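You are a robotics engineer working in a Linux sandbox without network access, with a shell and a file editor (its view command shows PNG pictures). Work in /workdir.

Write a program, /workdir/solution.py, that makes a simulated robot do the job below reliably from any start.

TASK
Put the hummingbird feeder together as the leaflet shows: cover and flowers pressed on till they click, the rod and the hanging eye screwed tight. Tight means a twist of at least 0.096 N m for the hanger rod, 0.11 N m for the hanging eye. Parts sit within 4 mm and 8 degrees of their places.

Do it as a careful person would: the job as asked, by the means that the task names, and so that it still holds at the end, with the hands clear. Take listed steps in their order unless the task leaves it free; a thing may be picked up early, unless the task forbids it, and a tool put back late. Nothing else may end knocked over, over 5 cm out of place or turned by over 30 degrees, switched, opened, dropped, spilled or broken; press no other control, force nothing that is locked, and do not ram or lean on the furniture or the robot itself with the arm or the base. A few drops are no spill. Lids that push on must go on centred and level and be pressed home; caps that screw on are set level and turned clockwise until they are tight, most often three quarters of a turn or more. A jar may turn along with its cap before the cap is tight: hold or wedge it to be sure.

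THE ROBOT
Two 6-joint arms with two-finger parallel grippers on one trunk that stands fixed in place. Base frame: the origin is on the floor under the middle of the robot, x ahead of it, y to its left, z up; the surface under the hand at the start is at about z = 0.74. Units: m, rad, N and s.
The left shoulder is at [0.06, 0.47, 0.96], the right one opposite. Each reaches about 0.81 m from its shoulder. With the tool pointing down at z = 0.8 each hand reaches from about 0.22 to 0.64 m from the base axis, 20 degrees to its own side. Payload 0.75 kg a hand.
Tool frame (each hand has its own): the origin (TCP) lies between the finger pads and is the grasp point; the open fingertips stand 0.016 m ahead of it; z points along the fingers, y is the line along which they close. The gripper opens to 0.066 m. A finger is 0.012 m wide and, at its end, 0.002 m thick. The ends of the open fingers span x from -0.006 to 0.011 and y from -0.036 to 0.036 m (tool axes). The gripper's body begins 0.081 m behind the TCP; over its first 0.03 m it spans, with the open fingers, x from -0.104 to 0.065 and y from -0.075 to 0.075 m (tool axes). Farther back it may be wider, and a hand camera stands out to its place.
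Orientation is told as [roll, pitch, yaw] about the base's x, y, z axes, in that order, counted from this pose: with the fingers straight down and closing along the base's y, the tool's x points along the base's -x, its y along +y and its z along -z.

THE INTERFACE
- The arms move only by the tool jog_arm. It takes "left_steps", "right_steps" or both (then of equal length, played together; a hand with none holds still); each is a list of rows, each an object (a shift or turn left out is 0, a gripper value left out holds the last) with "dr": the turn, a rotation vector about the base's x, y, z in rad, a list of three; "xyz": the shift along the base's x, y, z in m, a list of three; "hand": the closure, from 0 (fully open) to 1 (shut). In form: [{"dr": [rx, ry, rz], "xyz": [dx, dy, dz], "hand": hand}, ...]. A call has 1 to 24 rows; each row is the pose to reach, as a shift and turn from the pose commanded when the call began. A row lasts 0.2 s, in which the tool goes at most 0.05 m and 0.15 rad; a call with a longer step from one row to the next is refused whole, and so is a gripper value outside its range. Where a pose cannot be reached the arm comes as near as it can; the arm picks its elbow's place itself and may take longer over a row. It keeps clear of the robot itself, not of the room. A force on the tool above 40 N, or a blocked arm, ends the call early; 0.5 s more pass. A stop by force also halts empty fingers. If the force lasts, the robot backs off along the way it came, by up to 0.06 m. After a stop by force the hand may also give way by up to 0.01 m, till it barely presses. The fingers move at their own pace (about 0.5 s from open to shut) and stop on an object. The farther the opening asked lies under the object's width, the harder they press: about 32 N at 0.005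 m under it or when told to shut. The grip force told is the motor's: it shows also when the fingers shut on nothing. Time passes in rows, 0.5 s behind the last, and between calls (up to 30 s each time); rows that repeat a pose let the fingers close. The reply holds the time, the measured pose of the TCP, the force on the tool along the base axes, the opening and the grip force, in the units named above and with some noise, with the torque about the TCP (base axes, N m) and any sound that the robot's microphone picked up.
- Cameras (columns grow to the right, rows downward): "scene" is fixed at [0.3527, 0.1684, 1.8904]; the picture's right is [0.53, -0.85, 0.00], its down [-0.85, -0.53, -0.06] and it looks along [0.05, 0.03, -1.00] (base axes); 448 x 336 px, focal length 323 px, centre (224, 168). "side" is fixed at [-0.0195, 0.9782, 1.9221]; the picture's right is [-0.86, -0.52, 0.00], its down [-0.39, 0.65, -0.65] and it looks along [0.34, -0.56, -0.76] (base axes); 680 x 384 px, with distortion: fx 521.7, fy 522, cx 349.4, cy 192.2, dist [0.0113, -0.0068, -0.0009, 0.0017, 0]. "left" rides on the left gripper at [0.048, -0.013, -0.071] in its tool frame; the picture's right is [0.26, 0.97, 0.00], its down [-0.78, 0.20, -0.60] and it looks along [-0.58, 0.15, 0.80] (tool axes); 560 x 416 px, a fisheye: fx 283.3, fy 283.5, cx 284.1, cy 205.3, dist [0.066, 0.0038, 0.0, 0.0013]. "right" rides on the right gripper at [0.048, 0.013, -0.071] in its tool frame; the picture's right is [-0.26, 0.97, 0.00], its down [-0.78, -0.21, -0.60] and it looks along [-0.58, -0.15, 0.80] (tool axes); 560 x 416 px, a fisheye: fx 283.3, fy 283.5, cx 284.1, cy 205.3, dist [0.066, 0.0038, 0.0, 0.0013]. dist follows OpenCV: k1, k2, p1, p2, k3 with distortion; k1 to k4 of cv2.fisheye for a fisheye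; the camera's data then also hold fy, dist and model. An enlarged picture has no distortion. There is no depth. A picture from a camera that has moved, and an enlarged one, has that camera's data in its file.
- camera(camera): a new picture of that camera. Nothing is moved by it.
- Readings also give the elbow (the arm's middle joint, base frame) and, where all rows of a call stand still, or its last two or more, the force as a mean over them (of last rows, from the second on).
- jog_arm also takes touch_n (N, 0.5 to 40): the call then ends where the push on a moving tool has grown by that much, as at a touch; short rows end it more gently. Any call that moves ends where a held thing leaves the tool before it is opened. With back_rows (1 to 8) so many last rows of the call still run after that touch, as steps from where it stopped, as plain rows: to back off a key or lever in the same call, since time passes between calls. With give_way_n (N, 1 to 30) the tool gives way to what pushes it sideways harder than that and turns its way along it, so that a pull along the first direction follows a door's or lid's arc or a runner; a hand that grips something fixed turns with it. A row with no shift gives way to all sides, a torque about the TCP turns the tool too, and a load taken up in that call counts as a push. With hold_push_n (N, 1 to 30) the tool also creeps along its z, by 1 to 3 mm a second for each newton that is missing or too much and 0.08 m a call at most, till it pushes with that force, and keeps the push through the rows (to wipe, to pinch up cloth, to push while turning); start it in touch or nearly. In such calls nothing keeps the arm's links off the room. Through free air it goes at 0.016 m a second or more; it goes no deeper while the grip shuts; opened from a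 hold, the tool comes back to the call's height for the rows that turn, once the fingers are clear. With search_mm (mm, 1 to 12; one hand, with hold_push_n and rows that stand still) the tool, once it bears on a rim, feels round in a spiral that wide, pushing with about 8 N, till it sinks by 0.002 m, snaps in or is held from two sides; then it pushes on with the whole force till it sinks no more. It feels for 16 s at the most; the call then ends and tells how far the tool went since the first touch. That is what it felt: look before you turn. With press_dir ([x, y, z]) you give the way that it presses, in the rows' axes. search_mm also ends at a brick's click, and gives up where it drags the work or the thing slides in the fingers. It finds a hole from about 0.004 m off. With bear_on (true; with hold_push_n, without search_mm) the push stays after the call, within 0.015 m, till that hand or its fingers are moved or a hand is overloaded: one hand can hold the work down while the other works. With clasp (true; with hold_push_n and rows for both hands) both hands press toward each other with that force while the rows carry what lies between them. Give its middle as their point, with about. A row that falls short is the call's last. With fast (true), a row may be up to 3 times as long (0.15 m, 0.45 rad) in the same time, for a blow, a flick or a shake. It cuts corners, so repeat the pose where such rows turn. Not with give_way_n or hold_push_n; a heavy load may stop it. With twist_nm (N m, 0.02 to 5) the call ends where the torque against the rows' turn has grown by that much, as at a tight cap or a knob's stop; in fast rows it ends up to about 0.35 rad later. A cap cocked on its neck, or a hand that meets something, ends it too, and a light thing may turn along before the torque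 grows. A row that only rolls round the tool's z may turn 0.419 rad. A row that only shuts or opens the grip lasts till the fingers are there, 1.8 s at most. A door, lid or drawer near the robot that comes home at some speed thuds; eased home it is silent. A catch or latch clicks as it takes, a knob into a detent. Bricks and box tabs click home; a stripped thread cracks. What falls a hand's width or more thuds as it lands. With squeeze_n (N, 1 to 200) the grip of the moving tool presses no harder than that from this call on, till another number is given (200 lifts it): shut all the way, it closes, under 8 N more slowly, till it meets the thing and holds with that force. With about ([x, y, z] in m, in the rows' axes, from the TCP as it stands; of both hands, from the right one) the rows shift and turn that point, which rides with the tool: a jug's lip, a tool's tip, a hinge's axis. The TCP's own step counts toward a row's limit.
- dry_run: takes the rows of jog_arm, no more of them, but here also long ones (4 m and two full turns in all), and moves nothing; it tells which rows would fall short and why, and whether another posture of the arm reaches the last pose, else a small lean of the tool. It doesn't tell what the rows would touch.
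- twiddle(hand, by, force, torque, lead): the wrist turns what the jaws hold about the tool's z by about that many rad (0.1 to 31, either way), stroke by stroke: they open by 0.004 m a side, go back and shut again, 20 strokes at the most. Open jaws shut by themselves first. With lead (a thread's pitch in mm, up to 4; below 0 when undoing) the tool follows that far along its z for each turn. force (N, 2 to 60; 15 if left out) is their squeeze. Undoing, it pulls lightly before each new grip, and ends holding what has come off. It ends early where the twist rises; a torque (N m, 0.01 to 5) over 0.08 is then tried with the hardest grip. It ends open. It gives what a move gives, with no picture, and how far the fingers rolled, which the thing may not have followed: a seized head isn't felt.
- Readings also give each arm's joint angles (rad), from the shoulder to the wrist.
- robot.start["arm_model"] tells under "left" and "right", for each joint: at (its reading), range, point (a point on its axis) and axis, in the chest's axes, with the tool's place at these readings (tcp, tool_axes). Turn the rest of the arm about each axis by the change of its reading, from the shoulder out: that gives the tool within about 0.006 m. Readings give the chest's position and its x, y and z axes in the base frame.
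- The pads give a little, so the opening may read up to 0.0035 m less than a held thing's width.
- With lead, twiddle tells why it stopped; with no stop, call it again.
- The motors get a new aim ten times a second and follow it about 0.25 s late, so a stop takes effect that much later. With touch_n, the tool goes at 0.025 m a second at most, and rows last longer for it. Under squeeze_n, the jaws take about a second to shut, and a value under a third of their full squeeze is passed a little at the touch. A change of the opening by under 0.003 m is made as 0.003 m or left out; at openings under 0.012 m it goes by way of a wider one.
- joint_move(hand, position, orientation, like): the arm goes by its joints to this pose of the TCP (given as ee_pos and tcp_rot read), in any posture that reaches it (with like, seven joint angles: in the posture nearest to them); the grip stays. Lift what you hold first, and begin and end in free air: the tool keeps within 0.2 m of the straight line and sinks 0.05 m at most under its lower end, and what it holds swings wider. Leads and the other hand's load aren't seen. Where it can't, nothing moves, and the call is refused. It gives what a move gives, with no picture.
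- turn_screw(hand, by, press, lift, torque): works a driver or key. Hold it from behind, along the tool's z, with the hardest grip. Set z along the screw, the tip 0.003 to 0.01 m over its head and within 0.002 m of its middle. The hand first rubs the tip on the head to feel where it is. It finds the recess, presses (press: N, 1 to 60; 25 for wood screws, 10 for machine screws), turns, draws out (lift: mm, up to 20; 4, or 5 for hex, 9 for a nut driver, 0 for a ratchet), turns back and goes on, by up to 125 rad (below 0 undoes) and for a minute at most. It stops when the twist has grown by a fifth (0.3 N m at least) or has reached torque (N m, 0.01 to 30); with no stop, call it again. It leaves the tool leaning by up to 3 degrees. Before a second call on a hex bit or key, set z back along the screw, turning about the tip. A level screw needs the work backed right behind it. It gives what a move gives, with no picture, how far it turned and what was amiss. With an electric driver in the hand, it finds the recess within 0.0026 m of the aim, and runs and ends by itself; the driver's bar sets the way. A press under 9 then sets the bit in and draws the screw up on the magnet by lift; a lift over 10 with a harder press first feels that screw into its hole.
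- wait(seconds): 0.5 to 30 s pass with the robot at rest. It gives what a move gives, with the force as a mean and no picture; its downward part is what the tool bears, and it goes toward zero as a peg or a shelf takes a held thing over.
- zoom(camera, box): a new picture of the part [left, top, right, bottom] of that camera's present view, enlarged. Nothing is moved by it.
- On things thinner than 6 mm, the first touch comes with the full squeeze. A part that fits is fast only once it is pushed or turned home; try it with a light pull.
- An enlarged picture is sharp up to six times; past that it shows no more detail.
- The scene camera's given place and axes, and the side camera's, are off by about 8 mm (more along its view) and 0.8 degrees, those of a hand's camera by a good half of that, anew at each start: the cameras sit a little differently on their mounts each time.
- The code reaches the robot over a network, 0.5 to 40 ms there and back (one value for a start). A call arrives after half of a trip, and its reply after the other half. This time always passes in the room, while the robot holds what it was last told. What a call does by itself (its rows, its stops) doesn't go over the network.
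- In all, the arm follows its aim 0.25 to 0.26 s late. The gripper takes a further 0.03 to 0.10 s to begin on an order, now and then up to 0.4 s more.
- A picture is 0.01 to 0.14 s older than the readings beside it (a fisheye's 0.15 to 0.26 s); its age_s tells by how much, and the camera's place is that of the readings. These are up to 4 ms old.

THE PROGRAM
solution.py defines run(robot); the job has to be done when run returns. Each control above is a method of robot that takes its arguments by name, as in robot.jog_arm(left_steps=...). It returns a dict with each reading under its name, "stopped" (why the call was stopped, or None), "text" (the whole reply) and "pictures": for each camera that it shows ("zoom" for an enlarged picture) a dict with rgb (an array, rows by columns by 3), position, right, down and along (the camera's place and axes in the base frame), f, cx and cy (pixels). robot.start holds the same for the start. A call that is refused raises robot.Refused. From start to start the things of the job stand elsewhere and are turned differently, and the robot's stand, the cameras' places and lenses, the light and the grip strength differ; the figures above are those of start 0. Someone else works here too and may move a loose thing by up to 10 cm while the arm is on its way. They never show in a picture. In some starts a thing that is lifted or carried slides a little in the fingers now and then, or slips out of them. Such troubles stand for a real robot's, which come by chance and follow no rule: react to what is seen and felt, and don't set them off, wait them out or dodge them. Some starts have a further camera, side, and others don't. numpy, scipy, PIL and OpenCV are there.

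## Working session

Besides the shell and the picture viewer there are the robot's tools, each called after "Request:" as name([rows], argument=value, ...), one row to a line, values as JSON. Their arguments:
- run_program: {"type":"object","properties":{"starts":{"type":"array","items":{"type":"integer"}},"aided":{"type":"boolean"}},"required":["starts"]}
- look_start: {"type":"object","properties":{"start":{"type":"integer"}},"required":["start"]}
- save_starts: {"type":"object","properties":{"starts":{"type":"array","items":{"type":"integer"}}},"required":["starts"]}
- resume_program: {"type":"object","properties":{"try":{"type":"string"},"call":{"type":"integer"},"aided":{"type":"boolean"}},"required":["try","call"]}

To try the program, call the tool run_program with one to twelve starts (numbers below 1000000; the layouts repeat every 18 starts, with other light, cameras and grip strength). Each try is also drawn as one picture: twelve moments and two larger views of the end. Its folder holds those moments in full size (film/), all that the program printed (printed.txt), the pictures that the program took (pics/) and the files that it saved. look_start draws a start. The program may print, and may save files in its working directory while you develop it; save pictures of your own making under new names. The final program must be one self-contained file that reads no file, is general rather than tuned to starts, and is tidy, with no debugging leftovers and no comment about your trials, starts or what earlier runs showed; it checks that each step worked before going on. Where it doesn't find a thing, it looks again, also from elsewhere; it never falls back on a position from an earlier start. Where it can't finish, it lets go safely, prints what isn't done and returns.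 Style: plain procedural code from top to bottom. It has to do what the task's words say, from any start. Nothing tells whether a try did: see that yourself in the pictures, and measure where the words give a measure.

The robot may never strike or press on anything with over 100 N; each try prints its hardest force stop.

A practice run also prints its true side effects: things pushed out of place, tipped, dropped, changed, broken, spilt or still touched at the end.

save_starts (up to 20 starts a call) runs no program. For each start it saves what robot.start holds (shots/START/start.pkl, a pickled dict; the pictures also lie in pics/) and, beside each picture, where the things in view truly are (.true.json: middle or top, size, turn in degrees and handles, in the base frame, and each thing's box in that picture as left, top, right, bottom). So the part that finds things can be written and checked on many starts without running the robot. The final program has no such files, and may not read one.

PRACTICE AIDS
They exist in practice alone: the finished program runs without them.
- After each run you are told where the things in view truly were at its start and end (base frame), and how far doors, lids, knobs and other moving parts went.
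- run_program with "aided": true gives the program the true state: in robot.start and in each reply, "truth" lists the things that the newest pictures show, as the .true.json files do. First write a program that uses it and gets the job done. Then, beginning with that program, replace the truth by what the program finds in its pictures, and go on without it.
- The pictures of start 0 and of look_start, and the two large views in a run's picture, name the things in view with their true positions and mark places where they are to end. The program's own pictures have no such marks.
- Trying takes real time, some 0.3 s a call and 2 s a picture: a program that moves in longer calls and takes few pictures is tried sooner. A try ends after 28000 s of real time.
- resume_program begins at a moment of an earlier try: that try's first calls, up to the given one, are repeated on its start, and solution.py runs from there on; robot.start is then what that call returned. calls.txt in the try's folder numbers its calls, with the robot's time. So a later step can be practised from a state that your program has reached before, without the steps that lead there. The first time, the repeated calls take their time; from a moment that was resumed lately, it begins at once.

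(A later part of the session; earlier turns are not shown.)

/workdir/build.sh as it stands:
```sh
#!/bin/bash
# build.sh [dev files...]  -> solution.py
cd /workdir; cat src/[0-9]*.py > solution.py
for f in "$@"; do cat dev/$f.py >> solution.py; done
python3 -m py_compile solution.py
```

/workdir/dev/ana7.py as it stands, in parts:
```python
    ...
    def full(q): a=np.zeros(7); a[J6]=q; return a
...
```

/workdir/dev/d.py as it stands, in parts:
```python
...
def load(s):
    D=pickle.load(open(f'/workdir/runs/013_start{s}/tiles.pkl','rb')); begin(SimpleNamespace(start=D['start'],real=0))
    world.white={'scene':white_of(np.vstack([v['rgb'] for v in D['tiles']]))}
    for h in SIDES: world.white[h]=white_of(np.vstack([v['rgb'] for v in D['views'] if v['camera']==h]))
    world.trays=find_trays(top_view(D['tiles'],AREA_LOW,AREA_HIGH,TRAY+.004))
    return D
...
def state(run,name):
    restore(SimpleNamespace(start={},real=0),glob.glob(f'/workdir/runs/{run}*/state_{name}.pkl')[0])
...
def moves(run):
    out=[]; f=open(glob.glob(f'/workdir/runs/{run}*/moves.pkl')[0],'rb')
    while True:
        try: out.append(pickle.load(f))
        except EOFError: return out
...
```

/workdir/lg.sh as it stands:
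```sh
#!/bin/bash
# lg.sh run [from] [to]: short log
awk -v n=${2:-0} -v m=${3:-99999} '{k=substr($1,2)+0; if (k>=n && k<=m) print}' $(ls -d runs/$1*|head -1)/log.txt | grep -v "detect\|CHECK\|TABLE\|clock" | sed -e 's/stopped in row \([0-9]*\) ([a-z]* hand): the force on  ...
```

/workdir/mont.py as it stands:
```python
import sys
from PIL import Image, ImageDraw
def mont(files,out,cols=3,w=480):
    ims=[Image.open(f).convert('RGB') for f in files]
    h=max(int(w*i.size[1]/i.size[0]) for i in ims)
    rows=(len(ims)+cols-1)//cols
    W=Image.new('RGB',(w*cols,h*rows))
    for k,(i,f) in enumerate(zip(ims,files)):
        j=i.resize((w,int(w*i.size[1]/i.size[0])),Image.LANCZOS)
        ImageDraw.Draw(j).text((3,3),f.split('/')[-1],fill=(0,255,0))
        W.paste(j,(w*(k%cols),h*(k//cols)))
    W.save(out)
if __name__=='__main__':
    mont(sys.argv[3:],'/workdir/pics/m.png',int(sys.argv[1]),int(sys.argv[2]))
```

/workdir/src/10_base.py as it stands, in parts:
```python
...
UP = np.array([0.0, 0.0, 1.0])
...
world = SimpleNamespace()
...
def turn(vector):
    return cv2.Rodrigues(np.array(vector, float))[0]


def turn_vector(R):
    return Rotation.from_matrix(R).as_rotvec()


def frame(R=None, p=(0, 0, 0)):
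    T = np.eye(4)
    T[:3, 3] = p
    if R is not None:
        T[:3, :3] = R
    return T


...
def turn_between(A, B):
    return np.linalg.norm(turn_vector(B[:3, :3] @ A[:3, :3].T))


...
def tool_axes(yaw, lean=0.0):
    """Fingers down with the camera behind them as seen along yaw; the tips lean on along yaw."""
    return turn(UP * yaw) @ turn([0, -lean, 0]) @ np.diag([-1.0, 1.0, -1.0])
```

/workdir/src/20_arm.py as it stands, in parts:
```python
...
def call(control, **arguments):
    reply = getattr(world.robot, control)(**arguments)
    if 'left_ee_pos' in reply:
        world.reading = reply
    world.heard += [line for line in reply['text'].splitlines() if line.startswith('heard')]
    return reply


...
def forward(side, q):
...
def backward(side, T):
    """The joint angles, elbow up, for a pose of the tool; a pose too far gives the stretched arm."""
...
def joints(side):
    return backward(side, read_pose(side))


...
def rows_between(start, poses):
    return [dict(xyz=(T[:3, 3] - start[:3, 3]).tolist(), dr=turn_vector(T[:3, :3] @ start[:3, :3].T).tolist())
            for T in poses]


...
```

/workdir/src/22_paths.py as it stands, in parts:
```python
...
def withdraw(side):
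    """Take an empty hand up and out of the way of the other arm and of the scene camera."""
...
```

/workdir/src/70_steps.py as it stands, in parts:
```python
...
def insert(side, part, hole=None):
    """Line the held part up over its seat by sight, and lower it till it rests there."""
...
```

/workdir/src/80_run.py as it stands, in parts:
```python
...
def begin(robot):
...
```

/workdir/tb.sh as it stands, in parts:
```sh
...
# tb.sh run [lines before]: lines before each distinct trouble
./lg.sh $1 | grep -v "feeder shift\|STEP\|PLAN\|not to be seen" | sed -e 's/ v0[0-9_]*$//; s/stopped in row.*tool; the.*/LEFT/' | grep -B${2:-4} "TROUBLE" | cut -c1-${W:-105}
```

```bash
cd /workdir && python3 - <<'E'
import sys; sys.path.insert(0,'dev')
from d import *
np.set_printoptions(precision=1,suppress=True,linewidth=200)
for run,a,b,st in (('041_start5',371,381,'05'),('041_start6',463,473,'06')):
    state(run,st)
    for m in moves(run):
        if a<=m['n']<=b:
            print(m['n'],'dgoal',1000*(m['goal']-m['q0']),'l0',1000*m['l0'],'lead',1000*m['lead'],'err',1000*(m['q1']-m['goal']),'F',m['F'])
E
grep -n "^46[5-9]\|^47[0-2]" runs/041_start6/calls.txt | cut -c1-400
```

```text
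371 dgoal [  1.4  19.1   3.1   0.5 -22.9   3.5] l0 [-2.7 27.   5.6 -2.8 -3.7  2.6] lead [-2.7 27.   5.6 -2.8 -3.7  2.6] err [-0.9 -3.7  2.2 -0.2  0.4 -3.3] F [0.9, 0.3, 2.9]
373 dgoal [ -0.1 -33.2  -4.5   0.2  37.2  -6.1] l0 [-2.7 27.   5.6 -2.8 -3.7  2.6] lead [ -2.7 -27.   -5.6  -2.8   3.7  -2.6] err [ -0.3   1.4 -15.4  -1.4  11.9  -5.9] F [1.0, 1.7, -4.4]
374 dgoal [ -0.3 -60.1 -37.9  -0.7  96.7 -15.9] l0 [ -2.7 -27.2  -4.   -2.8   2.9  -1.8] lead [ -2.7 -27.2  -4.   -2.8   2.9  -1.8] err [ -0.1  12.6 -33.7  -2.6   9.5   0.7] F [-0.4, 0.4, -3.9]
376 dgoal [  224.9   -37.5    80.7   253.6  -683.6 -2901.6] l0 [ -2.7 -27.2  -4.   -2.8   2.9  -1.8] lead [  2.7 -27.2   4.    2.8  -2.9  -1.8] err [  -2.8   24.7 -119.     2.8  120.9   12.4] F [0.3, -1.3, 1.5]
377 dgoal [   2.9   -5.5  135.2   -0.6 -156.1  -16.2] l0 [  2.7 -27.2   4.    2.8  -2.9  -1.8] lead [  2.7 -27.2   4.    2.8  -2.9  -1.8] err [-0.3  9.5 -4.6  2.1  1.8 -8.7] F [3.1, 4.4, 0.8]
380 dgoal [  1.5  49.5 -80.6 -22.8  74.6  14.1] l0 [  2.7 -27.2   4.    2.8  -2.9  -1.8] lead [-2.7 27.2  4.  -2.8 -2.9  1.8] err [  5.4  15.8 -12.8   9.3   3.1   3.6] F [-5.6, -5.3, 17.7]
381 dgoal [-2.7 -7.9  6.4 -4.7 -1.6 -1.8] l0 [-3.5 24.8  4.  -3.6 -2.9  1.6] lead [-3.5 24.8  4.  -3.6 -2.9 -1.6] err [-0.3  6.4 -2.  -1.1 -2.  -1.3] F [-0.2, 2.9, 18.5]
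463 dgoal [  0.2  24.   -3.3   0.  -21.   -9.1] l0 [-3.1 27.1  3.2 -2.3 -2.9 -3.2] lead [-3.1 27.1 -3.2 -2.3 -2.9 -3.2] err [-1.1 -3.1  6.5 -0.8 -2.6  6.3] F [-7.4, -7.9, 2.4]
465 dgoal [  0.  -33.4  -4.2  -0.1  37.3   4.3] l0 [-3.1 27.1 -4.2 -2.3 -2.9 -3.2] lead [ -3.1 -27.1  -4.2  -2.3   2.9   3.2] err [ -1.9  -5.6 -10.6  -1.8  -0.1   3.8] F [10.9, 10.3, -4.0]
466 dgoal [  0.1 -59.8 -38.8   0.5  97.9  11. ] l0 [ -3.1 -26.3  -4.2  -2.3   3.    2.6] lead [ -3.1 -26.3  -4.2  -2.3   3.    2.6] err [ -0.1  17.1 -28.9  -0.8  20.1   5.1] F [-1.1, 0.1, -5.9]
468 dgoal [ 311.5  -16.2   30.8 -157.7 -682.1 2938.1] l0 [ -3.1 -26.3  -4.2  -2.3   3.    2.6] lead [  3.1 -26.3   4.2  -2.3  -3.    2.6] err [   2.2   29.3 -132.7   -9.   137.1   -4.1] F [-5.7, -10.6, 0.1]
469 dgoal [  -2.2   -8.9  151.1    7.8 -176.     6.3] l0 [  3.1 -26.3   4.2  -2.3  -3.    2.6] lead [ -3.1 -26.3   4.2   2.3  -3.    2.6] err [ -4.6  15.  -36.    4.5  15.7  -2.8] F [2.5, 5.4, 2.5]
472 dgoal [2.9 4.2 1.6 3.5 7.9 1.9] l0 [ -2.4 -26.3   4.2   1.6  -3.    2.6] lead [-2.4 26.3  4.2 -1.6 -3.   2.6] err [  4.3  23.3  10.6  12.3 -19.7  -2.3] F [1.4, 7.2, 18.8]
473 dgoal [ -4.3  -7.3  -0.7 -13.   -6.3   3.5] l0 [-2.4 22.8  4.2 -2.4 -3.   2.6] lead [-2.4 22.8  4.2 -2.4 -3.   2.6] err [ -0.6  16.4 -12.   -0.4   6.7   0.5] F [-6.5, -7.5, 11.4]
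465:465 748.9 s jog_arm
466:466 750.3 s jog_arm
467:467 755.6 s jog_arm
468:468 756.5 s jog_arm
469:469 757.9 s jog_arm
470:470 759.0 s wait
471:471 759.0 s zoom
472:472 761.6 s jog_arm
```

```bash
cd /workdir && cat runs/0[2-4]*/trace.txt | grep -o "stopped in row.*" | sed -e 's/[0-9.]\+/N/g; s/left hand/H/; s/right hand/H/' | sort | uniq -c | sort -rn | head -12; cat runs/0[2-4]*/trace.txt | grep -o "\['.*" | sed -e 's/[0-9.]\+/N/g' | sort | uniq -c | sort -rn | head -14 | cut -c1-300; grep -l joint_move runs/*/calls.txt | head
```

```text
     91 stopped in row N (H): the force on the tool changed by as much as was asked; the commanded pose now lies on the row's line, as far along as the tool got []
      6 stopped in row N (H): the torque grew by the amount asked; the commanded pose is now the measured one []
      4 stopped in row N (H): the held thing left the tool; the commanded pose is now the measured one []
      3 stopped in row N (H): it sank and bears again, or is held from two sides; the commanded pose is now the measured one ['the left tool went since the first touch: [N, N, -N]', 'heard: snap']
      3 stopped in row N (H): it sank and bears again, or is held from two sides; the commanded pose is now the measured one ['the left tool went since the first touch: [N, -N, -N]', 'heard: snap']
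      2 stopped in row N (H): it sank and bears again, or is held from two sides; the commanded pose is now the measured one ['the right tool went since the first touch: [N, N, -N]', 'heard: snap']
      2 stopped in row N (H): it sank and bears again, or is held from two sides; the commanded pose is now the measured one ['the left tool went since the first touch: [-N, -N, -N]', 'heard: snap']
      1 stopped in row N (H): the held thing left the tool; the commanded pose is now the measured one ['heard: thud']
      1 stopped in row N (H): the force on the tool changed by as much as was asked; the commanded pose now lies on the row's line, as far along as the tool got ['heard: snap']
      1 stopped in row N (H): the force on the tool changed by as much as was asked; the commanded pose now lies on the row's line, as far along as the tool got ["stopped in row N (left hand): the force on the tool changed by as much as was asked; the commanded pose now lies on the row's line, as far along as the tool got"]
      1 stopped in row N (H): it sank and bears again, or is held from two sides; the commanded pose is now the measured one ['the right tool went since the first touch: [-N, -N, -N]']
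      1 stopped in row N (H): it sank and bears again, or is held from two sides; the commanded pose is now the measured one ['the right tool went since the first touch: [-N, -N, -N]', 'heard: snap']
     44 ['heard: snap']
      4 ['fingers rolled: N', 'strokes: N']
      3 ['the left tool went since the first touch: [N, N, -N]', 'heard: snap']
      3 ['the left tool went since the first touch: [N, -N, -N]']
      3 ['the left tool went since the first touch: [N, -N, -N]', 'heard: snap']
      2 ['the right tool went since the first touch: [N, N, -N]']
      2 ['the right tool went since the first touch: [N, N, -N]', 'heard: snap']
      2 ['the left tool went since the first touch: [-N, N, -N]']
      2 ['the left tool went since the first touch: [-N, -N, -N]', 'heard: snap']
      1 ['the right tool went since the first touch: [-N, N, -N]']
      1 ['the right tool went since the first touch: [-N, -N, -N]']
      1 ['the right tool went since the first touch: [-N, -N, -N]', 'heard: snap']
      1 ['the left tool went since the first touch: [N, N, -N]']
      1 ['the left tool went since the first touch: [-N, N, -N]', 'heard: snap']
```

```bash
cd /workdir && ./lg.sh 041_start8 405 470 | sed -e 's/ v0[0-9_]*$//' | cut -c1-130 | head -24; sed -n '/^\[42[0-9]\]/p;/^\[43[0-1]\]/p' runs/041_start8/trace.txt | cut -c1-130; echo; ./lg.sh 041_start2 120 150 | sed -e 's/ v0[0-9_]*$//' | cut -c1-130 | head; sed -n '/^\[14[0-4]\]/p' runs/041_start2/trace.txt | cut -c1-170
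```

```text
[408] locate flower 0.44 [ 0.73 -0.04 0. ] [ 0.01 -0.02 -0.81]
[413] lower 11.9 [-1.42 1.47 2.22] [-0.8, 1.1, -1.1]
[414] grip [-2.2 2.57 2.99] 0.0255 32.8
[420] locate flower 0.81 [-1.55 0.64 0.64] [ 0.55 -1.1 -0.22]
[420] locate cover 0.42 [-1.61 1.45 -0.98] [ 0.24 -0.11 -0.02]
[420] miss [-2.16 1.67 8.53]
[426] locate flower 0.83 [-0.68 0.71 -0.1 ] [ 1.19 0.63 -4.95]
[426] locate cover 0.39 [ 0.07 0.25 -0.77] [ 0.3 -0.08 0.14]
[426] miss [-0.27 -1.17 1.04]
[430] TROUBLE press a flower in the left arm was stopped: stopped in row 9 (left hand): the held thing left the tool; the commande
[443] feeder shift [ 0.33 -1.24 0. ]
[443] PLAN flower False 1.3065767139210234 right 0.5235987755982988 2
[443] TAKE flower right 29.999999999999996 [ 481.89 -109.03 754.49]
[448] locate flower 0.53 [ 0.27 -0.18 0. ] [-0. -0.03 -0.82]
[452] lower 12.4 [-0.27 -0.81 0.93] [-7.5, -7.4, 2.8]
[453] grip [ 0.31 -0. 0.55] 0.0255 33.0
[459] locate flower 0.58 [-0.97 1.5 1.04] [ 1.18 0.8 -1.35]
[459] locate cover 0.39 [-0.35 -0.69 -0.74] [ 0.18 -0.17 -0.2 ]
[459] miss [ 0.87 1.8 15.36]
[465] locate flower 0.54 [-0.09 -0.21 -0.63] [ 0.02 0.67 -1.86]
[465] locate cover 0.39 [ 0.26 0.14 -0.56] [ 0.18 -0.2 -0.02]
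[465] miss [-0.71 -0.72 0.05]
[421] jog_arm l n=11 want [ 1.41 -2.59  3.93] got [ 2.7 -2.2  3.7] F [1.1, -0.2, 2.7] M [0.0, 0.04, 0.08] gap 0.0252 {}  []
[422] jog_arm l n=11 want [ -0.85   0.68 -11.2 ] got [ -0.9   1.5 -10.4] F [2.6, -2.1, 3.2] M [0.14, 0.18, 0.08] gap 0.0252 {}  []
[423] jog_arm l n=11 want [ 0.15 -0.5  -0.43] got [-0.3  0.2 -1.5] F [1.7, -1.0, 2.1] M [0.1, 0.06, 0.03] gap 0.0252 {}  []
[424] jog_arm l n=11 want [ 0.32 -0.62  0.31] got [ 0.5 -1.6  1.2] F [2.6, -1.5, 2.7] M [0.13, 0.19, 0.09] gap 0.0252 {}  []
[427] jog_arm l n=11 want [ 0.04  1.26 -0.52] got [ 0.   2.6 -1. ] F [0.2, 1.0, 2.1] M [-0.11, -0.11, -0.04] gap 0.0252 {}  []
[428] jog_arm l n=11 want [ 0.17 -0.72  0.42] got [ 0.5 -2.2  1.4] F [0.8, -0.7, 2.4] M [0.0, 0.0, -0.01] gap 0.0252 {}  []
[429] jog_arm l n=11 want [-1.16 -1.07 -0.26] got [-1.3 -0.5  0.5] F [3.1, -1.9, 3.9] M [0.15, 0.21, 0.1] gap 0.0252 {}  []
[430] jog_arm l n=11 want [ 0.53  0.63 -0.52] got [2.3 0.7 2.2] F [-1.2, 0.3, 0.8] M [0.06, 0.01, -0.01] gap 0.0 {} stopped in row
[431] jog_arm l n=1 want [0 0 0] got [-0.1 -0.1  0. ] F [-0.6, -1.0, 0.8] M [0.06, -0.05, -0.01] gap 0.012 {'squeeze_n': 200}  []

[129] SITE [0.37 0.12] 0.095 0.6665298267894694
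[129] TAKE bowl left 0.0 [466.86 175.47 757.7 ]
[134] locate bowl 0.87 [ 0.72 0.53 -0.01] [ 0.1 0.31 -0.26]
[139] lower 15.6 [-0.01 1.85 5.68] [0.6, -0.6, 3.3]
[140] lower 5.7 [ 1.55 0.54 -2.02] [-6.5, 5.4, 2.8]
[141] grip [ 1.55 0.15 -2.13] 0.0173 32.8
[143] TROUBLE stand the bowl in a free place the left arm was stopped: stopped in row 6 (left hand): the held thing left the tool;
[140] jog_arm l n=6 want [ 2.79 -5.05 -2.8 ] got [ 1.5 -1.4 -7.7] F [-6.5, 5.4, 2.8] M [0.11, 0.18, 0.05] gap 0.034 {'touch_n': 15}  []
[141] jog_arm l n=1 want [0 0 0] got [ 0.  -0.4 -0.1] F [-7.0, 5.5, 2.8] M [-0.05, 0.16, 0.03] gap 0.0173 {'squeeze_n': 200}  []
[142] jog_arm l n=7 want [ 7.97 -4.62 44.43] got [ 0.3  0.  18. ] F [-0.8, 0.0, -5.8] M [-0.08, -0.17, -0.02] gap 0.0173 {}  []
[143] jog_arm l n=10 want [-102.24  -57.39   -1.07] got [-42.9 -36.4   6.8] F [0.3, -0.9, 0.6] M [0.07, -0.02, 0.01] gap 0.0 {} stopped in row 6 (left hand): the held thi
[144] jog_arm l n=1 want [0 0 0] got [0. 0. 0.] F [0.7, -0.9, 0.1] M [0.08, -0.02, -0.02] gap 0.0121 {'squeeze_n': 200}  []
```

```bash
cd /workdir && ./lg.sh 041_start2 150 | sed -e 's/ v0[0-9_]*$//' | grep -v "feeder shift\|not to be seen" | grep -B5 TROUBLE | cut -c1-120 | head -70
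```

```text
[496] lower 13.3 [ 0.29 -0.2 3.26] [-2.9, 3.0, 3.6]
[497] lower 3.3 [ 0.03 -1.55 2. ] [2.3, -2.8, 3.5]
[498] grip [-0.17 -1.67 1.82] 0.0253 32.8
[504] locate flower 0.55 [ 0.32 -0.48 -0.86] [-1.16 -0.1 -0.68]
[504] locate cover 0.07 [1.35 0.6 0.23] [ 0.07 -0.12 0.44]
[504] TROUBLE press a flower in the cover is not where it was
--
[763] locate cover 0.52 [0.42 0.24 0.19] [ 0.11 0.13 -0. ]
[763] miss [ 0.92 -0.26 8.92]
[774] locate moat 0.69 [ 0.05 0.16 -6.66] [ 3.41 -1.65 -0.39]
[774] locate cover 0.52 [ 3.91 4.99 -0.06] [ 0.13 0.12 -0. ]
[774] miss [-4.98 -4.48 -2.78]
[783] TROUBLE put the moat on the right hand does not come to rest where it should
--
[807] PLAN moat False 0.16215285911277663 left 0.17453292519943295 None
[807] TAKE moat left 10.0 [372.2 -40.81 755.97]
[812] locate moat 0.36 [ 1.02 -0.77 0. ] [-0.02 0.05 0.06]
[816] lower 14.1 [-0.83 1.03 6.1 ] [5.1, -8.0, -1.4]
[817] lower 6.1 [-0.49 0.66 5.59] [-3.4, 5.2, 0.9]
[817] TROUBLE put the moat on the fingers met something beside the moat
--
[863] locate cover 0.46 [ 0.5 0.27 -0.06] [-0. 0.02 -0. ]
[863] rests [-0.98 -1.33 1.95] 0.7656869538954449
[865] STEP screw the eye on
[877] PLAN eye False inf None None None
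[877] PLAN eye True inf None None None
[877] TROUBLE screw the eye on no hand can bring the eye to the feeder
[885] PLAN eye False inf None None None
[885] PLAN eye True inf None None None
[885] TROUBLE screw the eye on no hand can bring the eye to the feeder
[893] PLAN eye False inf None None None
[893] PLAN eye True inf None None None
[893] TROUBLE screw the eye on no hand can bring the eye to the feeder
[901] PLAN eye False inf None None None
[901] PLAN eye True inf None None None
[901] TROUBLE screw the eye on no hand can bring the eye to the feeder
[909] PLAN eye False inf None None None
[909] PLAN eye True inf None None None
[909] TROUBLE screw the eye on no hand can bring the eye to the feeder
```

```bash
cd /workdir && ./lg.sh 041_start3 | sed -e 's/ v0[0-9_]*$//' | grep "SITE\|feeder shift\|STEP\|TROUBLE\|STROKE\|locate cover" | awk '/screw the rod/{p=1} p||/SITE|shift|TROUBLE/' | cut -c1-110 | head -70
```

```text
[111] SITE [0.37 0.17] 0.095 0.7112158673708003
[145] feeder shift [-0.99 0.94 0. ]
[190] feeder shift [5.6 5.52 0. ]
[235] feeder shift [-6.41 -1.71 0. ]
[279] feeder shift [-2.38 2.57 0. ]
[320] feeder shift [ 1.51 -3.08 0. ]
[362] feeder shift [-0.52 0.84 0. ]
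[405] feeder shift [-1.97 1.85 0. ]
[449] STEP screw the rod in
[460] feeder shift [-2.08 0.91 0. ]
[476] locate cover 0.72 [-1.74 -0.42 -0.8 ] [-0.33 0.25 -0.01]
[480] locate cover 0.69 [ 0.28 -0.22 -0.62] [-0.3 0.27 -0. ]
[485] locate cover 0.62 [-1.27 0.43 -0.51] [-0.12 0.16 -0. ]
[492] locate cover 0.7 [-0.44 0.23 -0.25] [-0.01 0.22 0. ]
[500] STROKE False 6.673927572829193
[506] locate cover 0.56 [-3.84 0.42 -0.39] [ 0.68 0.24 -0. ]
[518] STROKE False 5.734410963998637
[524] locate cover 0.57 [-2.34 0.63 -0.54] [0.62 0.27 0. ]
[537] STROKE False 4.79592494757521
[543] locate cover 0.56 [-2.22 1.1 -0.54] [0.73 0.25 0. ]
[549] STROKE False 3.8587302176596094
[555] locate cover 0.6 [-4.54 1.15 -0.42] [ 0.56 0.26 -0. ]
[565] STROKE False 2.9217599644082264
[571] locate cover 0.62 [-2.82 1.24 -0.67] [0.57 0.23 0. ]
[579] STROKE False 1.981392429510675
[585] locate cover 0.61 [-2.21 0.46 -0.53] [ 0.65 0.46 -0. ]
[597] STROKE False 1.0435424408770595
[603] locate cover 0.62 [-1.69 0.84 -0.74] [0.5 0.36 0. ]
[613] TROUBLE screw the rod in the left hand does not come to rest where it should
[625] feeder shift [ 0.5 -0.12 0. ]
[629] locate cover 0.68 [ 0.04 -0.01 -0.38] [0.14 0.27 0. ]
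[637] STROKE True 0.07611426568348786
[640] STEP put the moat on
[652] feeder shift [-2.04 0.77 0. ]
[663] TROUBLE put the moat on the fingers met something beside the moat
[676] feeder shift [-2.02 0.75 0. ]
[693] locate cover 0.22 [-3.3 -0.51 0.02] [-0.01 0.01 -0. ]
[699] locate cover 0.36 [-0.58 -0.91 0.51] [ 0.16 -0.01 0. ]
[706] locate cover 0.37 [0.13 0.36 0.11] [-0.01 -0. -0. ]
[715] locate cover 0.32 [ 0.2 -0.05 0.14] [-0.01 -0. -0. ]
[722] locate cover 0.27 [-1.36 1.92 0.08] [0. 0.01 0. ]
[732] locate cover 0.29 [-0.03 -0.24 -0.04] [-0.02 -0.02 -0. ]
[740] locate cover 0.36 [-0.46 -0.66 0.55] [0.01 0.04 0. ]
[743] locate cover 0.32 [0.19 0.21 0.21] [-0. 0.01 -0. ]
[749] locate cover 0.13 [-1.6 -0.67 -0.21] [0.01 0. 0. ]
[749] TROUBLE put the moat on the cover is not where it was
[774] feeder shift [-0.17 0.44 0. ]
[792] locate cover 0.47 [-0.69 1.54 -0.37] [0.05 0.27 0. ]
[798] locate cover 0.47 [ 0.06 -0.19 -0.54] [-0. 0.17 0. ]
[804] locate cover 0.41 [ 0.28 -0.2 -0.8 ] [0.04 0.23 0. ]
[806] STEP screw the eye on
[817] feeder shift [ 0.14 -1.05 0. ]
[872] STROKE False 3.359651623946802
[878] locate cover 0.51 [-0.42 3.69 -0.47] [ 0.52 -0.03 0. ]
[884] STROKE False 2.856865409696514
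[890] locate cover 0.5 [-5.12 0.61 -0.4 ] [0.27 0.02 0. ]
[895] STROKE False 2.3560719180292726
[901] locate cover 0.5 [-3.22 0.06 -0.44] [0.25 0.04 0. ]
[907] STROKE False 1.8291143328333175
[913] locate cover 0.48 [-3.45 0.95 -0.57] [0.11 0.04 0. ]
[916] STROKE False 1.3511772002785485
[922] locate cover 0.48 [-2.58 0.71 -0.49] [0.22 0.04 0. ]
[926] STROKE False 0.8490814090714554
[932] locate cover 0.5 [-2.94 0.55 -0.51] [0.18 0.09 0. ]
[936] STROKE False 0.34952557647473476
[942] locate cover 0.52 [-1.76 0.75 -0.43] [0.28 0.09 0. ]
[949] STROKE True -0.02768798367988552
```

```bash
cd /workdir && cp -r src old/src_c5 && cat > dev/e1.py <<'E'
def run(robot):
    begin(robot)
    out=[]
    def rec(side,tag,rows=None):
        out.append(dict(side=side,tag=tag,t=world.reading['t'],cmd=world.arms[side].command.copy(),q=joints(side),F=world.reading[side+'_force'],rows=rows,ja=world.reading[side+'_joint angles']))
    def raw(side,qs,tag,**o):
        arm=world.arms[side]; poses=[forward(side,arm.command)]; full=[]; prev=arm.command
        for q in qs:
            a,b=forward(side,prev),forward(side,q)
            n=int(max(np.linalg.norm(b[:3,3]-a[:3,3])/0.04,turn_between(a,b)/0.13))+1
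            full+=[prev+(q-prev)*(k+1)/n for k in range(n)]; prev=q
        for i in range(0,len(full),24):
            r=call('jog_arm',**{side+'_steps':rows_between(forward(side,arm.command),[forward(side,q) for q in full[i:i+24]])},**o)
            arm.command=full[i:i+24][-1]; rec(side,tag,full[i:i+24])
            if r['stopped']: print('STOP',r['stopped'])
    def jm(side,q,tag):
        T=forward(side,q); rot=Rotation.from_matrix(T[:3,:3]@tool_axes(0.0).T).as_euler('xyz')
        t0=world.reading['t']
        try:
            r=call('joint_move',hand=side,position=T[:3,3].tolist(),orientation=rot.tolist(),like=list(world.reading[side+'_joint angles']))
            world.arms[side].command=q.copy(); rec(side,tag)
            print(tag,round(r['t']-t0,2),1000*(joints(side)-q),[x for x in r['text'].splitlines() if not x.startswith(('t:','left','right','chest'))])
        except robot.Refused as e: print(tag,'refused',e)
    def wait(side,s,tag):
        call('wait',seconds=s); rec(side,tag)
    rng=np.random.default_rng(1)
    for side,other,poses in (('right','left',[frame(tool_axes(0.9,0.35),(.37,.08,.87)),frame(tool_axes(0.6,0),(.45,-.15,.84))]),('left','right',[frame(tool_axes(-0.5,0),(.37,.15,.87))])):
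        withdraw(other)
        for T in poses:
            q0=backward(side,T); print(side,q0)
            world.arms[side].command=joints(side)
            raw(side,[q0],'go'); jm(side,q0,'sync'); jm(side,q0,'sync2')
            for s in (1,2,4,8,16): wait(side,s,'creep')
            jm(side,q0+np.array([.01,-.01,.01,.01,.01,.01]),'sync3')
            for j in range(6):
                for a in (1,2,3,2,1,0,-1,-2,-3,-2,-1,0):
                    raw(side,[q0+np.eye(6)[j]*a*(0.02 if j==1 else 0.008)],f'tri{j}')
            for k in range(8):
                raw(side,[q0-np.array([-1,1,1,-1,-1,1])*np.array([.012,.08,.03,.02,.03,.02])*s for s in (.5,1,1,.6,.3,.15,0,0,0)],'repeat')
            for s in (1,2,4,8): wait(side,s,'creep')
            for k in range(10):
                q=q0+rng.normal(size=6)*(.1,.03,.05,.2,.1,.5)-(0,.05,0,0,0,0)
                raw(side,[q,q],'random')
                if k%2: wait(side,2,'creep')
        _pk.dump(out,open('e1.pkl','wb'))
E
./build.sh tail e1
```

```text
(no output)
```

Request:
run_program(starts=[1])

```text
start 1: the program crashed; ended at 327 s after 222 calls; force stops 0; side effects: none; picture: runs/042_start1/film.png
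truly, at the start (base frame, m): nectar bowl middle [0.545, 0.22, 0.757], turned -108.0 degrees; perch ring middle [0.493, 0.482, 0.751], turned -87.0 degrees; ant moat middle [0.659, -0.164, 0.756], turned -174.0 degrees; feeder cover middle [0.591, -0.023, 0.757], turned 106.0 degrees; feeding flower middle [0.396, -0.001, 0.754], turned -87.0 degrees; feeding flower middle [0.399, -0.063, 0.754], turned -87.0 degrees; feeding flower middle [0.402, -0.125, 0.754], turned -87.0 degrees; feeding flower middle [0.462, 0.095, 0.75], turned 177.0 degrees; feeding flower middle [0.479, -0.075, 0.754], turned 130.0 degrees; hanger rod middle [0.661, 0.51, 0.753], turned -177.0 degrees; hanging eye middle [0.463, -0.185, 0.765], turned -87.0 degrees; cream parts tray middle [0.519, -0.09, 0.747], turned -87.0 degrees
truly, at the end (base frame, m): nectar bowl middle [0.545, 0.22, 0.757], turned -108.0 degrees; perch ring middle [0.493, 0.482, 0.751], turned -87.0 degrees; ant moat middle [0.659, -0.164, 0.756], turned -174.0 degrees; feeder cover middle [0.591, -0.023, 0.757], turned 106.0 degrees; feeding flower middle [0.396, -0.001, 0.754], turned -87.0 degrees; feeding flower middle [0.399, -0.063, 0.754], turned -87.0 degrees; feeding flower middle [0.402, -0.125, 0.754], turned -87.0 degrees; feeding flower middle [0.462, 0.095, 0.75], turned 177.0 degrees; feeding flower middle [0.479, -0.075, 0.754], turned 130.0 degrees; hanger rod middle [0.661, 0.51, 0.753], turned -177.0 degrees; hanging eye middle [0.463, -0.185, 0.765], turned -87.0 degrees
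right [ 1.08  0.87  0.87 -0.07  1.06  0.2 ]
sync 0.7 [-2.22  7.42 15.    2.09  1.6   1.02] []
sync2 0.7 [-1.99  5.63 19.42  0.82 -3.88  0.14] []
sync3 0.7 [-4.6  24.42  3.14  1.14 -7.03 -5.86] []
right [0.69 0.66 1.33 0.   1.15 0.09]
sync 0.8 [ 2.27  1.56 16.24  1.39 -3.86  2.69] []
sync2 0.7 [ 1.78  3.75 14.78  1.54 -2.59  0.14] []
sync3 0.8 [-2.19 20.96  0.42 -4.02 -5.78 -3.63] []
left [-0.8   0.43  1.62  0.    1.09 -0.3 ]
Traceback (most recent call last):
  File "solution.py", line 1760, in run
    raw(side,[q0],'go'); jm(side,q0,'sync'); jm(side,q0,'sync2')
    ~~~^^^^^^^^^^^^^^^^
  File "solution.py", line 1741, in raw
    r=call('jog_arm',**{side+'_steps':rows_between(forward(side,arm.command),[forward(side,q) for q in full[i:i+24]])},**o)
  File "solution.py", line 1664, in call
    r=_call(control, **a)
  File "solution.py", line 107, in call
    reply = getattr(world.robot, control)(**arguments)
Refused: row 12 steps farther than a row can; nothing moved
```

```bash
cd /workdir && python3 - <<'E'
import pickle,numpy as np
np.set_printoptions(precision=1,suppress=True,linewidth=200,floatmode='fixed')
D=pickle.load(open('runs/042_start1/e1.pkl','rb'))
half=[i for i,d in enumerate(D) if d['tag']=='go'][-1]
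for part in (D[:half],D[half:]):
  last=None
  for d in part:
    if d['tag'].startswith('tri'):
        j=int(d['tag'][3])
        if last!=d['tag']: print(); print(d['tag'],end=' ')
        print('%.1f'%(1000*(d['q']-d['cmd'])[j]),end=' ')
    else:
        if last and last.startswith('tri'): print()
        print('%-7s'%d['tag'],'%.1f'%d['t'],1000*(d['q']-d['cmd']), (1000*(d['cmd']-prev)).round() if d['tag']=='random' else '')
    last=d['tag']; prev=d['cmd']
E
```

```text
go      8.4 [ -8.5 -15.6  27.6  19.5   2.9  -9.2] 
sync    9.1 [-2.2  7.4 15.0  2.1  1.6  1.0] 
sync2   9.8 [-2.0  5.6 19.4  0.8 -3.9  0.1] 
creep   11.4 [-1.7  6.9 16.7  0.8 -2.4  0.3] 
creep   13.9 [-1.6  7.8 15.9  0.5 -3.5  0.6] 
creep   18.4 [-1.2  9.8 12.9  0.4 -2.5  0.9] 
creep   26.9 [-0.4 10.9 13.3  0.0 -3.9  2.0] 
creep   43.4 [-0.6 15.7  9.1  1.3 -2.7 -0.7] 
sync3   44.1 [-4.6 24.4  3.1  1.1 -7.0 -5.9] 

tri0 -2.4 -2.9 -3.1 5.2 3.3 3.2 3.8 2.5 2.2 -2.4 -0.7 -2.7 
tri1 3.8 7.9 4.8 26.4 45.9 52.0 55.5 58.0 55.9 34.9 14.7 -3.7 
tri2 14.2 13.0 15.2 14.2 15.8 10.1 -5.6 1.1 10.3 2.8 -7.9 10.3 
tri3 -0.6 1.2 -4.1 3.9 4.4 6.3 3.3 7.4 6.5 -4.1 -3.1 1.4 
tri4 -4.0 -2.8 -0.0 9.1 2.7 3.4 9.2 2.0 2.4 -0.6 -5.8 -1.5 
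tri5 2.2 0.1 -2.0 -3.8 5.2 3.5 9.5 3.3 3.8 -5.1 -3.7 -5.5 
repeat  98.9 [ 0.8  7.3  3.0  1.9  4.6 -3.3] 
repeat  101.2 [ 0.1 10.3 -2.4  4.8  7.5 -5.5] 
repeat  103.5 [ 1.7  5.2  6.1 -0.5 -0.1 -1.2] 
repeat  105.8 [ 1.4  6.4 -2.3  6.7  8.0 -7.3] 
repeat  108.1 [ 1.2  6.1  4.7  6.6  1.3 -7.1] 
repeat  110.5 [ 4.2  8.9 -0.3  3.6  1.9  0.9] 
repeat  112.8 [ 2.9  4.7  8.2 -0.6 -1.6  1.9] 
repeat  115.1 [ 1.0  1.9 10.4  4.0 -4.9 -2.2] 
creep   116.6 [ 0.8  3.2  9.9  4.5 -3.7 -2.5] 
creep   119.1 [ 0.8  3.9 12.4  3.1 -5.7 -0.8] 
creep   123.6 [ 0.5  4.4 15.4  2.4 -7.0 -0.5] 
creep   132.1 [-0.3  6.8 16.1  2.7 -8.2 -0.3] 
random  133.2 [-3.7 33.7  4.0  3.7 -3.1  0.2] [  35.0  -25.0   17.0 -261.0   91.0  223.0]
random  134.7 [ 3.2 37.6  7.2 -1.2  7.5  2.6] [-88.0  -7.0   2.0 319.0 -88.0  50.0]
creep   137.2 [ 1.9 36.6  7.2 -0.5  5.7  2.6] 
random  138.5 [ 3.5 56.5  7.1 -0.3  4.2  1.5] [ -20.0  -22.0  -42.0   61.0    1.0 -420.0]
random  140.4 [ 3.9 55.3 -4.4  2.0 -0.5 -4.0] [  -5.0   -3.0   25.0 -175.0  125.0  650.0]
creep   142.9 [ 3.5 51.9  3.3  0.3 -1.1 -1.3] 
random  144.4 [-3.5 58.7  4.2  4.3 10.9 -2.7] [-193.0  -49.0   -9.0  -29.0 -108.0 -395.0]
random  147.2 [-6.1 39.3 11.7 -5.7 -2.2 -1.7] [483.0  23.0 -10.0 493.0  43.0 223.0]
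creep   149.7 [-5.9 39.5  8.6 -5.2 -0.1 -0.8] 
random  151.8 [ 4.6 45.6  2.9 -1.6 14.4  7.8] [-263.0  -16.0   27.0 -387.0 -187.0 -673.0]
random  152.9 [-0.8 27.2  7.1  0.8 -7.6  0.4] [ 44.0  21.0 -13.0  -3.0 126.0  88.0]
creep   155.4 [-0.5 26.6  7.8  0.6 -7.8  0.7] 
random  156.5 [-2.8  3.2  9.6  2.2 -7.4  0.2] [  67.0   55.0   21.0 -183.0   70.0    2.0]
random  157.8 [-3.8 51.5  1.8  0.3  3.0 -4.6] [  29.0  -59.0   30.0  160.0 -198.0   94.0]
creep   160.3 [-3.2 49.1  3.6  2.7  1.7 -1.8] 
go      162.5 [ 12.5 -25.2  13.9 -11.8  -6.7  10.4] 
sync    163.3 [ 2.3  1.6 16.2  1.4 -3.9  2.7] 
sync2   164.0 [ 1.8  3.8 14.8  1.5 -2.6  0.1] 
creep   165.5 [ 1.6  3.4 15.4  1.4 -4.9  3.0] 
creep   168.0 [ 1.1  5.0 12.8  1.4 -3.9  2.5] 
creep   172.5 [ 0.8  6.7 10.8  1.4 -3.5  2.2] 
creep   181.0 [ 0.1  8.5  9.9  1.4 -4.5  1.5] 
creep   197.5 [-0.4 10.7 11.1  1.5 -6.9  2.0] 
sync3   198.3 [-2.2 21.0  0.4 -4.0 -5.8 -3.6] 

tri0 -0.5 -2.9 -3.9 2.2 3.3 2.4 2.0 1.8 5.0 -3.4 -2.0 -5.1 
tri1 5.7 8.0 2.9 23.9 44.4 44.3 51.7 48.0 48.8 28.9 10.0 -0.8 
tri2 3.6 3.3 4.0 6.9 11.8 5.0 12.4 9.2 10.2 2.2 -1.4 -7.3 
tri3 -2.7 2.8 -1.8 6.2 3.1 1.3 6.0 2.0 6.5 -1.5 -6.2 -1.8 
tri4 -9.3 -2.0 -8.4 2.0 8.3 1.9 8.4 0.6 5.8 -8.8 -9.2 -8.5 
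tri5 1.7 -1.4 -2.6 5.5 6.8 5.2 8.4 5.1 6.3 -1.7 -4.9 -4.0 
repeat  253.3 [ 2.5  9.6 -1.2  3.3  3.4 -2.9] 
repeat  255.6 [ 2.5  2.8  1.1  2.7  0.9 -0.5] 
repeat  257.9 [ 4.6  6.1  0.1  0.6 -0.2  0.3] 
repeat  260.3 [ 3.5  5.3  0.6  2.9  2.0 -3.7] 
repeat  262.6 [ 0.9  6.6 -0.5  3.1  3.7 -4.4] 
repeat  264.9 [ 2.7  5.0  3.5  0.3 -5.6  0.6] 
repeat  267.2 [ 2.1  5.7  3.3  1.7 -2.2 -4.6] 
repeat  269.5 [ 2.3  8.1 -0.3  0.8  1.2 -7.0] 
creep   271.1 [ 2.2  7.2  2.4  0.7 -1.7 -5.1] 
creep   273.6 [ 1.8  8.4  2.1  0.9 -0.5 -5.6] 
creep   278.1 [ 1.3 10.1  2.7  1.2  0.2 -1.3] 
creep   286.6 [ 0.9 11.3  4.8  1.5 -0.2 -1.8] 
random  287.9 [-3.0 44.9 15.6 10.7 -5.0 -0.8] [   5.0  -42.0  -49.0 -221.0   20.0 -233.0]
random  289.2 [ 0.2 29.0 17.9  1.3 -8.1  0.9] [ 18.0  15.0 -33.0 272.0 103.0  85.0]
creep   291.7 [ 0.3 29.2 11.4  1.0  0.3  0.6] 
random  293.2 [ 1.5 29.8  7.0  1.0 -1.5 -1.3] [-105.0   -0.0   95.0  128.0 -157.0 -592.0]
random  294.4 [-2.1 41.4  7.5  1.8  1.9 -1.0] [  70.0  -36.0   26.0 -140.0 -129.0  143.0]
creep   296.9 [-1.3 40.5  7.6 -0.0  3.1  0.8] 
random  298.8 [-3.8  5.0 19.3  2.3 -7.9 -6.3] [ 99.0  34.0 -71.0 -39.0 208.0 832.0]
random  301.7 [-1.2 20.3  0.2  1.8 -6.5  4.7] [   -1.0   -13.0    27.0   -52.0    61.0 -1360.0]
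creep   304.2 [-0.9 20.0  1.4  1.0 -2.6  2.5] 
random  307.7 [ 5.2 23.4 12.6 -7.7  5.7  3.1] [-101.0   -7.0  -67.0  118.0 -171.0 1557.0]
random  310.4 [ 1.6  8.6 -2.4 -1.1  4.3  8.4] [    1.0    19.0   132.0    10.0   -22.0 -1188.0]
creep   313.0 [ 1.3  8.5  0.1 -1.0  2.0  8.0] 
random  315.3 [-4.4 31.6 11.8  3.7 -3.7 -8.3] [ 188.0  -23.0  -95.0  -48.0   68.0 1183.0]
random  316.6 [ 0.8 27.0  2.2 -2.7  4.5 -2.1] [-172.0    4.0   -1.0   65.0  -84.0  -93.0]
creep   319.1 [ 0.1 26.0  4.0 -1.4  1.1 -3.8] 
```

```bash
cd /workdir && ./build.sh tail && python3 - <<'E'
import sys; sys.path.insert(0,'dev')
from d import *
np.set_printoptions(precision=1,suppress=True,linewidth=200,floatmode='fixed')
state('041_start7','01')
D=pickle.load(open('runs/042_start1/e1.pkl','rb'))
ref=None
for d in D:
    if d['tag'] in('repeat','creep','sync','sync2') or d['tag']=='tri5':
        A,B=forward('right',d['cmd']),forward('right',d['q']); R=turn(UP*d['cmd'][0])
        wa,wb=[T[:3,3]-T[:3,2]*world.arms['right'].hand for T in (A,B)]
        print('%-6s %.1f'%(d['tag'],d['t']),'tcp',1000*(B-A)[:3,3]@R,'wrist',1000*(wb-wa)@R,'rot',1000*turn_vector(B[:3,:3]@A[:3,:3].T)@R,d['F'])
    if d['t']>135: break
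print(D[5]['ja'],D[5]['q'].round(3).tolist())
E
```

```text
sync   9.1 tcp [ -4.7  -1.0 -10.2] wrist [-0.1 -1.2 -8.6] rot [ 2.4 24.0 -3.7] [-6.5, -12.6, 0.3]
sync2  9.8 tcp [ -4.5  -1.1 -10.3] wrist [-0.5 -1.1 -8.9] rot [ 0.9 21.2 -2.0] [-4.7, -7.6, 1.2]
creep  11.4 tcp [ -4.3  -0.9 -10.2] wrist [-0.3 -1.0 -8.8] rot [ 0.9 21.2 -2.0] [-3.9, -7.8, 0.8]
creep  13.9 tcp [ -4.0  -0.9 -10.4] wrist [-0.1 -0.9 -9.1] rot [ 0.7 20.2 -2.0] [-2.1, -6.5, 0.8]
creep  18.4 tcp [ -3.6  -0.7 -10.7] wrist [ 0.2 -0.7 -9.4] rot [ 0.7 20.2 -2.0] [-3.1, -5.6, 1.7]
creep  26.9 tcp [ -3.5  -0.2 -11.4] wrist [  0.3  -0.2 -10.1] rot [ 0.7 20.2 -2.0] [-0.9, -3.3, 0.7]
creep  43.4 tcp [ -3.2  -0.1 -13.0] wrist [  1.0  -0.3 -11.5] rot [ 1.1 22.2  0.0] [-0.5, -1.3, 0.5]
tri5   88.6 tcp [ -3.9  -0.5 -16.7] wrist [  0.7  -0.2 -15.1] rot [-1.1 24.6 -1.4] [1.0, 1.5, 0.2]
tri5   89.4 tcp [ -4.4  -0.2 -16.8] wrist [  0.8  -0.2 -15.0] rot [-0.2 27.5  0.1] [-3.8, -7.3, -1.0]
tri5   90.1 tcp [ -4.9  -0.4 -16.7] wrist [  0.8  -0.4 -14.7] rot [-0.3 30.6  1.3] [-5.0, -9.1, -1.7]
tri5   90.8 tcp [ -4.5   0.4 -14.9] wrist [  1.2  -0.5 -12.9] rot [ 4.2 30.7  1.4] [-6.8, -11.7, -0.1]
tri5   91.5 tcp [ -4.1  -0.5 -14.9] wrist [  1.2  -0.2 -13.1] rot [ 0.5 27.4 -5.1] [1.0, 1.7, 1.3]
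tri5   92.2 tcp [ -4.0   0.2 -14.9] wrist [  1.5  -0.4 -13.0] rot [ 5.2 28.5 -5.0] [0.7, 1.0, 0.0]
tri5   93.0 tcp [ -3.4   0.1 -14.6] wrist [  1.3   0.0 -12.9] rot [ 3.3 24.8 -8.9] [2.6, 5.4, 2.2]
tri5   93.7 tcp [ -4.4  -0.5 -15.2] wrist [  1.2  -0.1 -13.3] rot [-1.1 29.5 -3.1] [-7.0, -11.0, -1.3]
tri5   94.4 tcp [ -4.3   0.1 -15.1] wrist [  1.3   0.1 -13.2] rot [ 1.4 29.0 -3.6] [-6.0, -10.1, -1.5]
tri5   95.1 tcp [ -4.2   0.1 -14.9] wrist [  1.3  -0.1 -13.0] rot [-0.3 29.4  4.3] [-4.3, -5.1, 0.1]
tri5   95.8 tcp [ -4.0   0.2 -14.7] wrist [  1.5   0.2 -12.8] rot [-0.9 29.5  3.5] [-4.0, -6.5, -0.4]
tri5   96.5 tcp [ -4.0   0.2 -14.6] wrist [  1.5  -0.1 -12.7] rot [ 0.4 29.4  4.4] [-3.6, -6.6, -0.4]
repeat 98.9 tcp [-2.3  0.8 -6.0] wrist [ 0.5  0.5 -5.0] rot [ 0.8 15.1  3.3] [-0.3, -1.3, 1.8]
repeat 101.2 tcp [-1.8  0.8 -6.2] wrist [ 1.1  0.1 -5.1] rot [ 2.8 15.8  4.0] [-2.8, -3.1, 2.1]
repeat 103.5 tcp [-1.9  1.0 -5.5] wrist [ 0.2  1.0 -4.8] rot [-0.9 11.3  3.0] [1.6, 2.8, 3.7]
repeat 105.8 tcp [-1.5  2.0 -3.8] wrist [ 0.7  0.8 -2.9] rot [ 4.1 12.5  6.7] [0.8, 2.2, 3.2]
repeat 108.1 tcp [-1.9  1.9 -5.7] wrist [ 0.3  0.7 -4.8] rot [ 4.1 12.5  6.7] [1.5, 2.9, 3.3]
repeat 110.5 tcp [-1.1  3.3 -5.7] wrist [ 0.9  2.4 -5.0] rot [ 3.8 10.5  2.7] [1.9, 3.0, 3.5]
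repeat 112.8 tcp [-2.1  1.7 -5.8] wrist [ 0.0  1.6 -5.1] rot [ 0.1 11.2  1.3] [0.3, -0.5, 2.2]
repeat 115.1 tcp [-1.7  1.3 -4.7] wrist [-0.4  0.5 -4.2] rot [3.3 7.5 2.7] [1.4, 2.7, 3.1]
creep  116.6 tcp [-2.0  1.3 -5.4] wrist [-0.2  0.5 -4.7] rot [3.6 9.5 2.7] [1.0, 1.9, 3.0]
creep  119.1 tcp [-2.3  1.0 -6.6] wrist [-0.3  0.4 -5.9] rot [ 2.9 10.7  1.3] [0.2, 0.6, 2.8]
creep  123.6 tcp [-2.8  0.8 -7.9] wrist [-0.4  0.3 -7.0] rot [ 2.3 12.8  1.0] [-0.9, -0.9, 1.3]
creep  132.1 tcp [-3.0  0.3 -9.6] wrist [-0.2 -0.2 -8.6] rot [ 2.6 14.8 -0.0] [-1.3, -2.5, 2.2]
creep  137.2 tcp [ -6.1   1.1 -25.9] wrist [  3.2   1.1 -22.7] rot [ 0.3 49.5 -0.5] [-1.0, -1.3, -1.6]
[1.075, 0.881, 0.0, 0.878, -0.068, 1.059, 0.201] [1.076, 0.881, 0.88, -0.069, 1.057, 0.201]
```

```bash
cd /workdir && python3 mont.py 2 900 runs/041_start8/t0443.jpg runs/041_start2/t0877.jpg runs/041_start3/t0817.jpg $(ls runs/041_start6/t*.jpg | tail -1)
```

```text
(no output)
```

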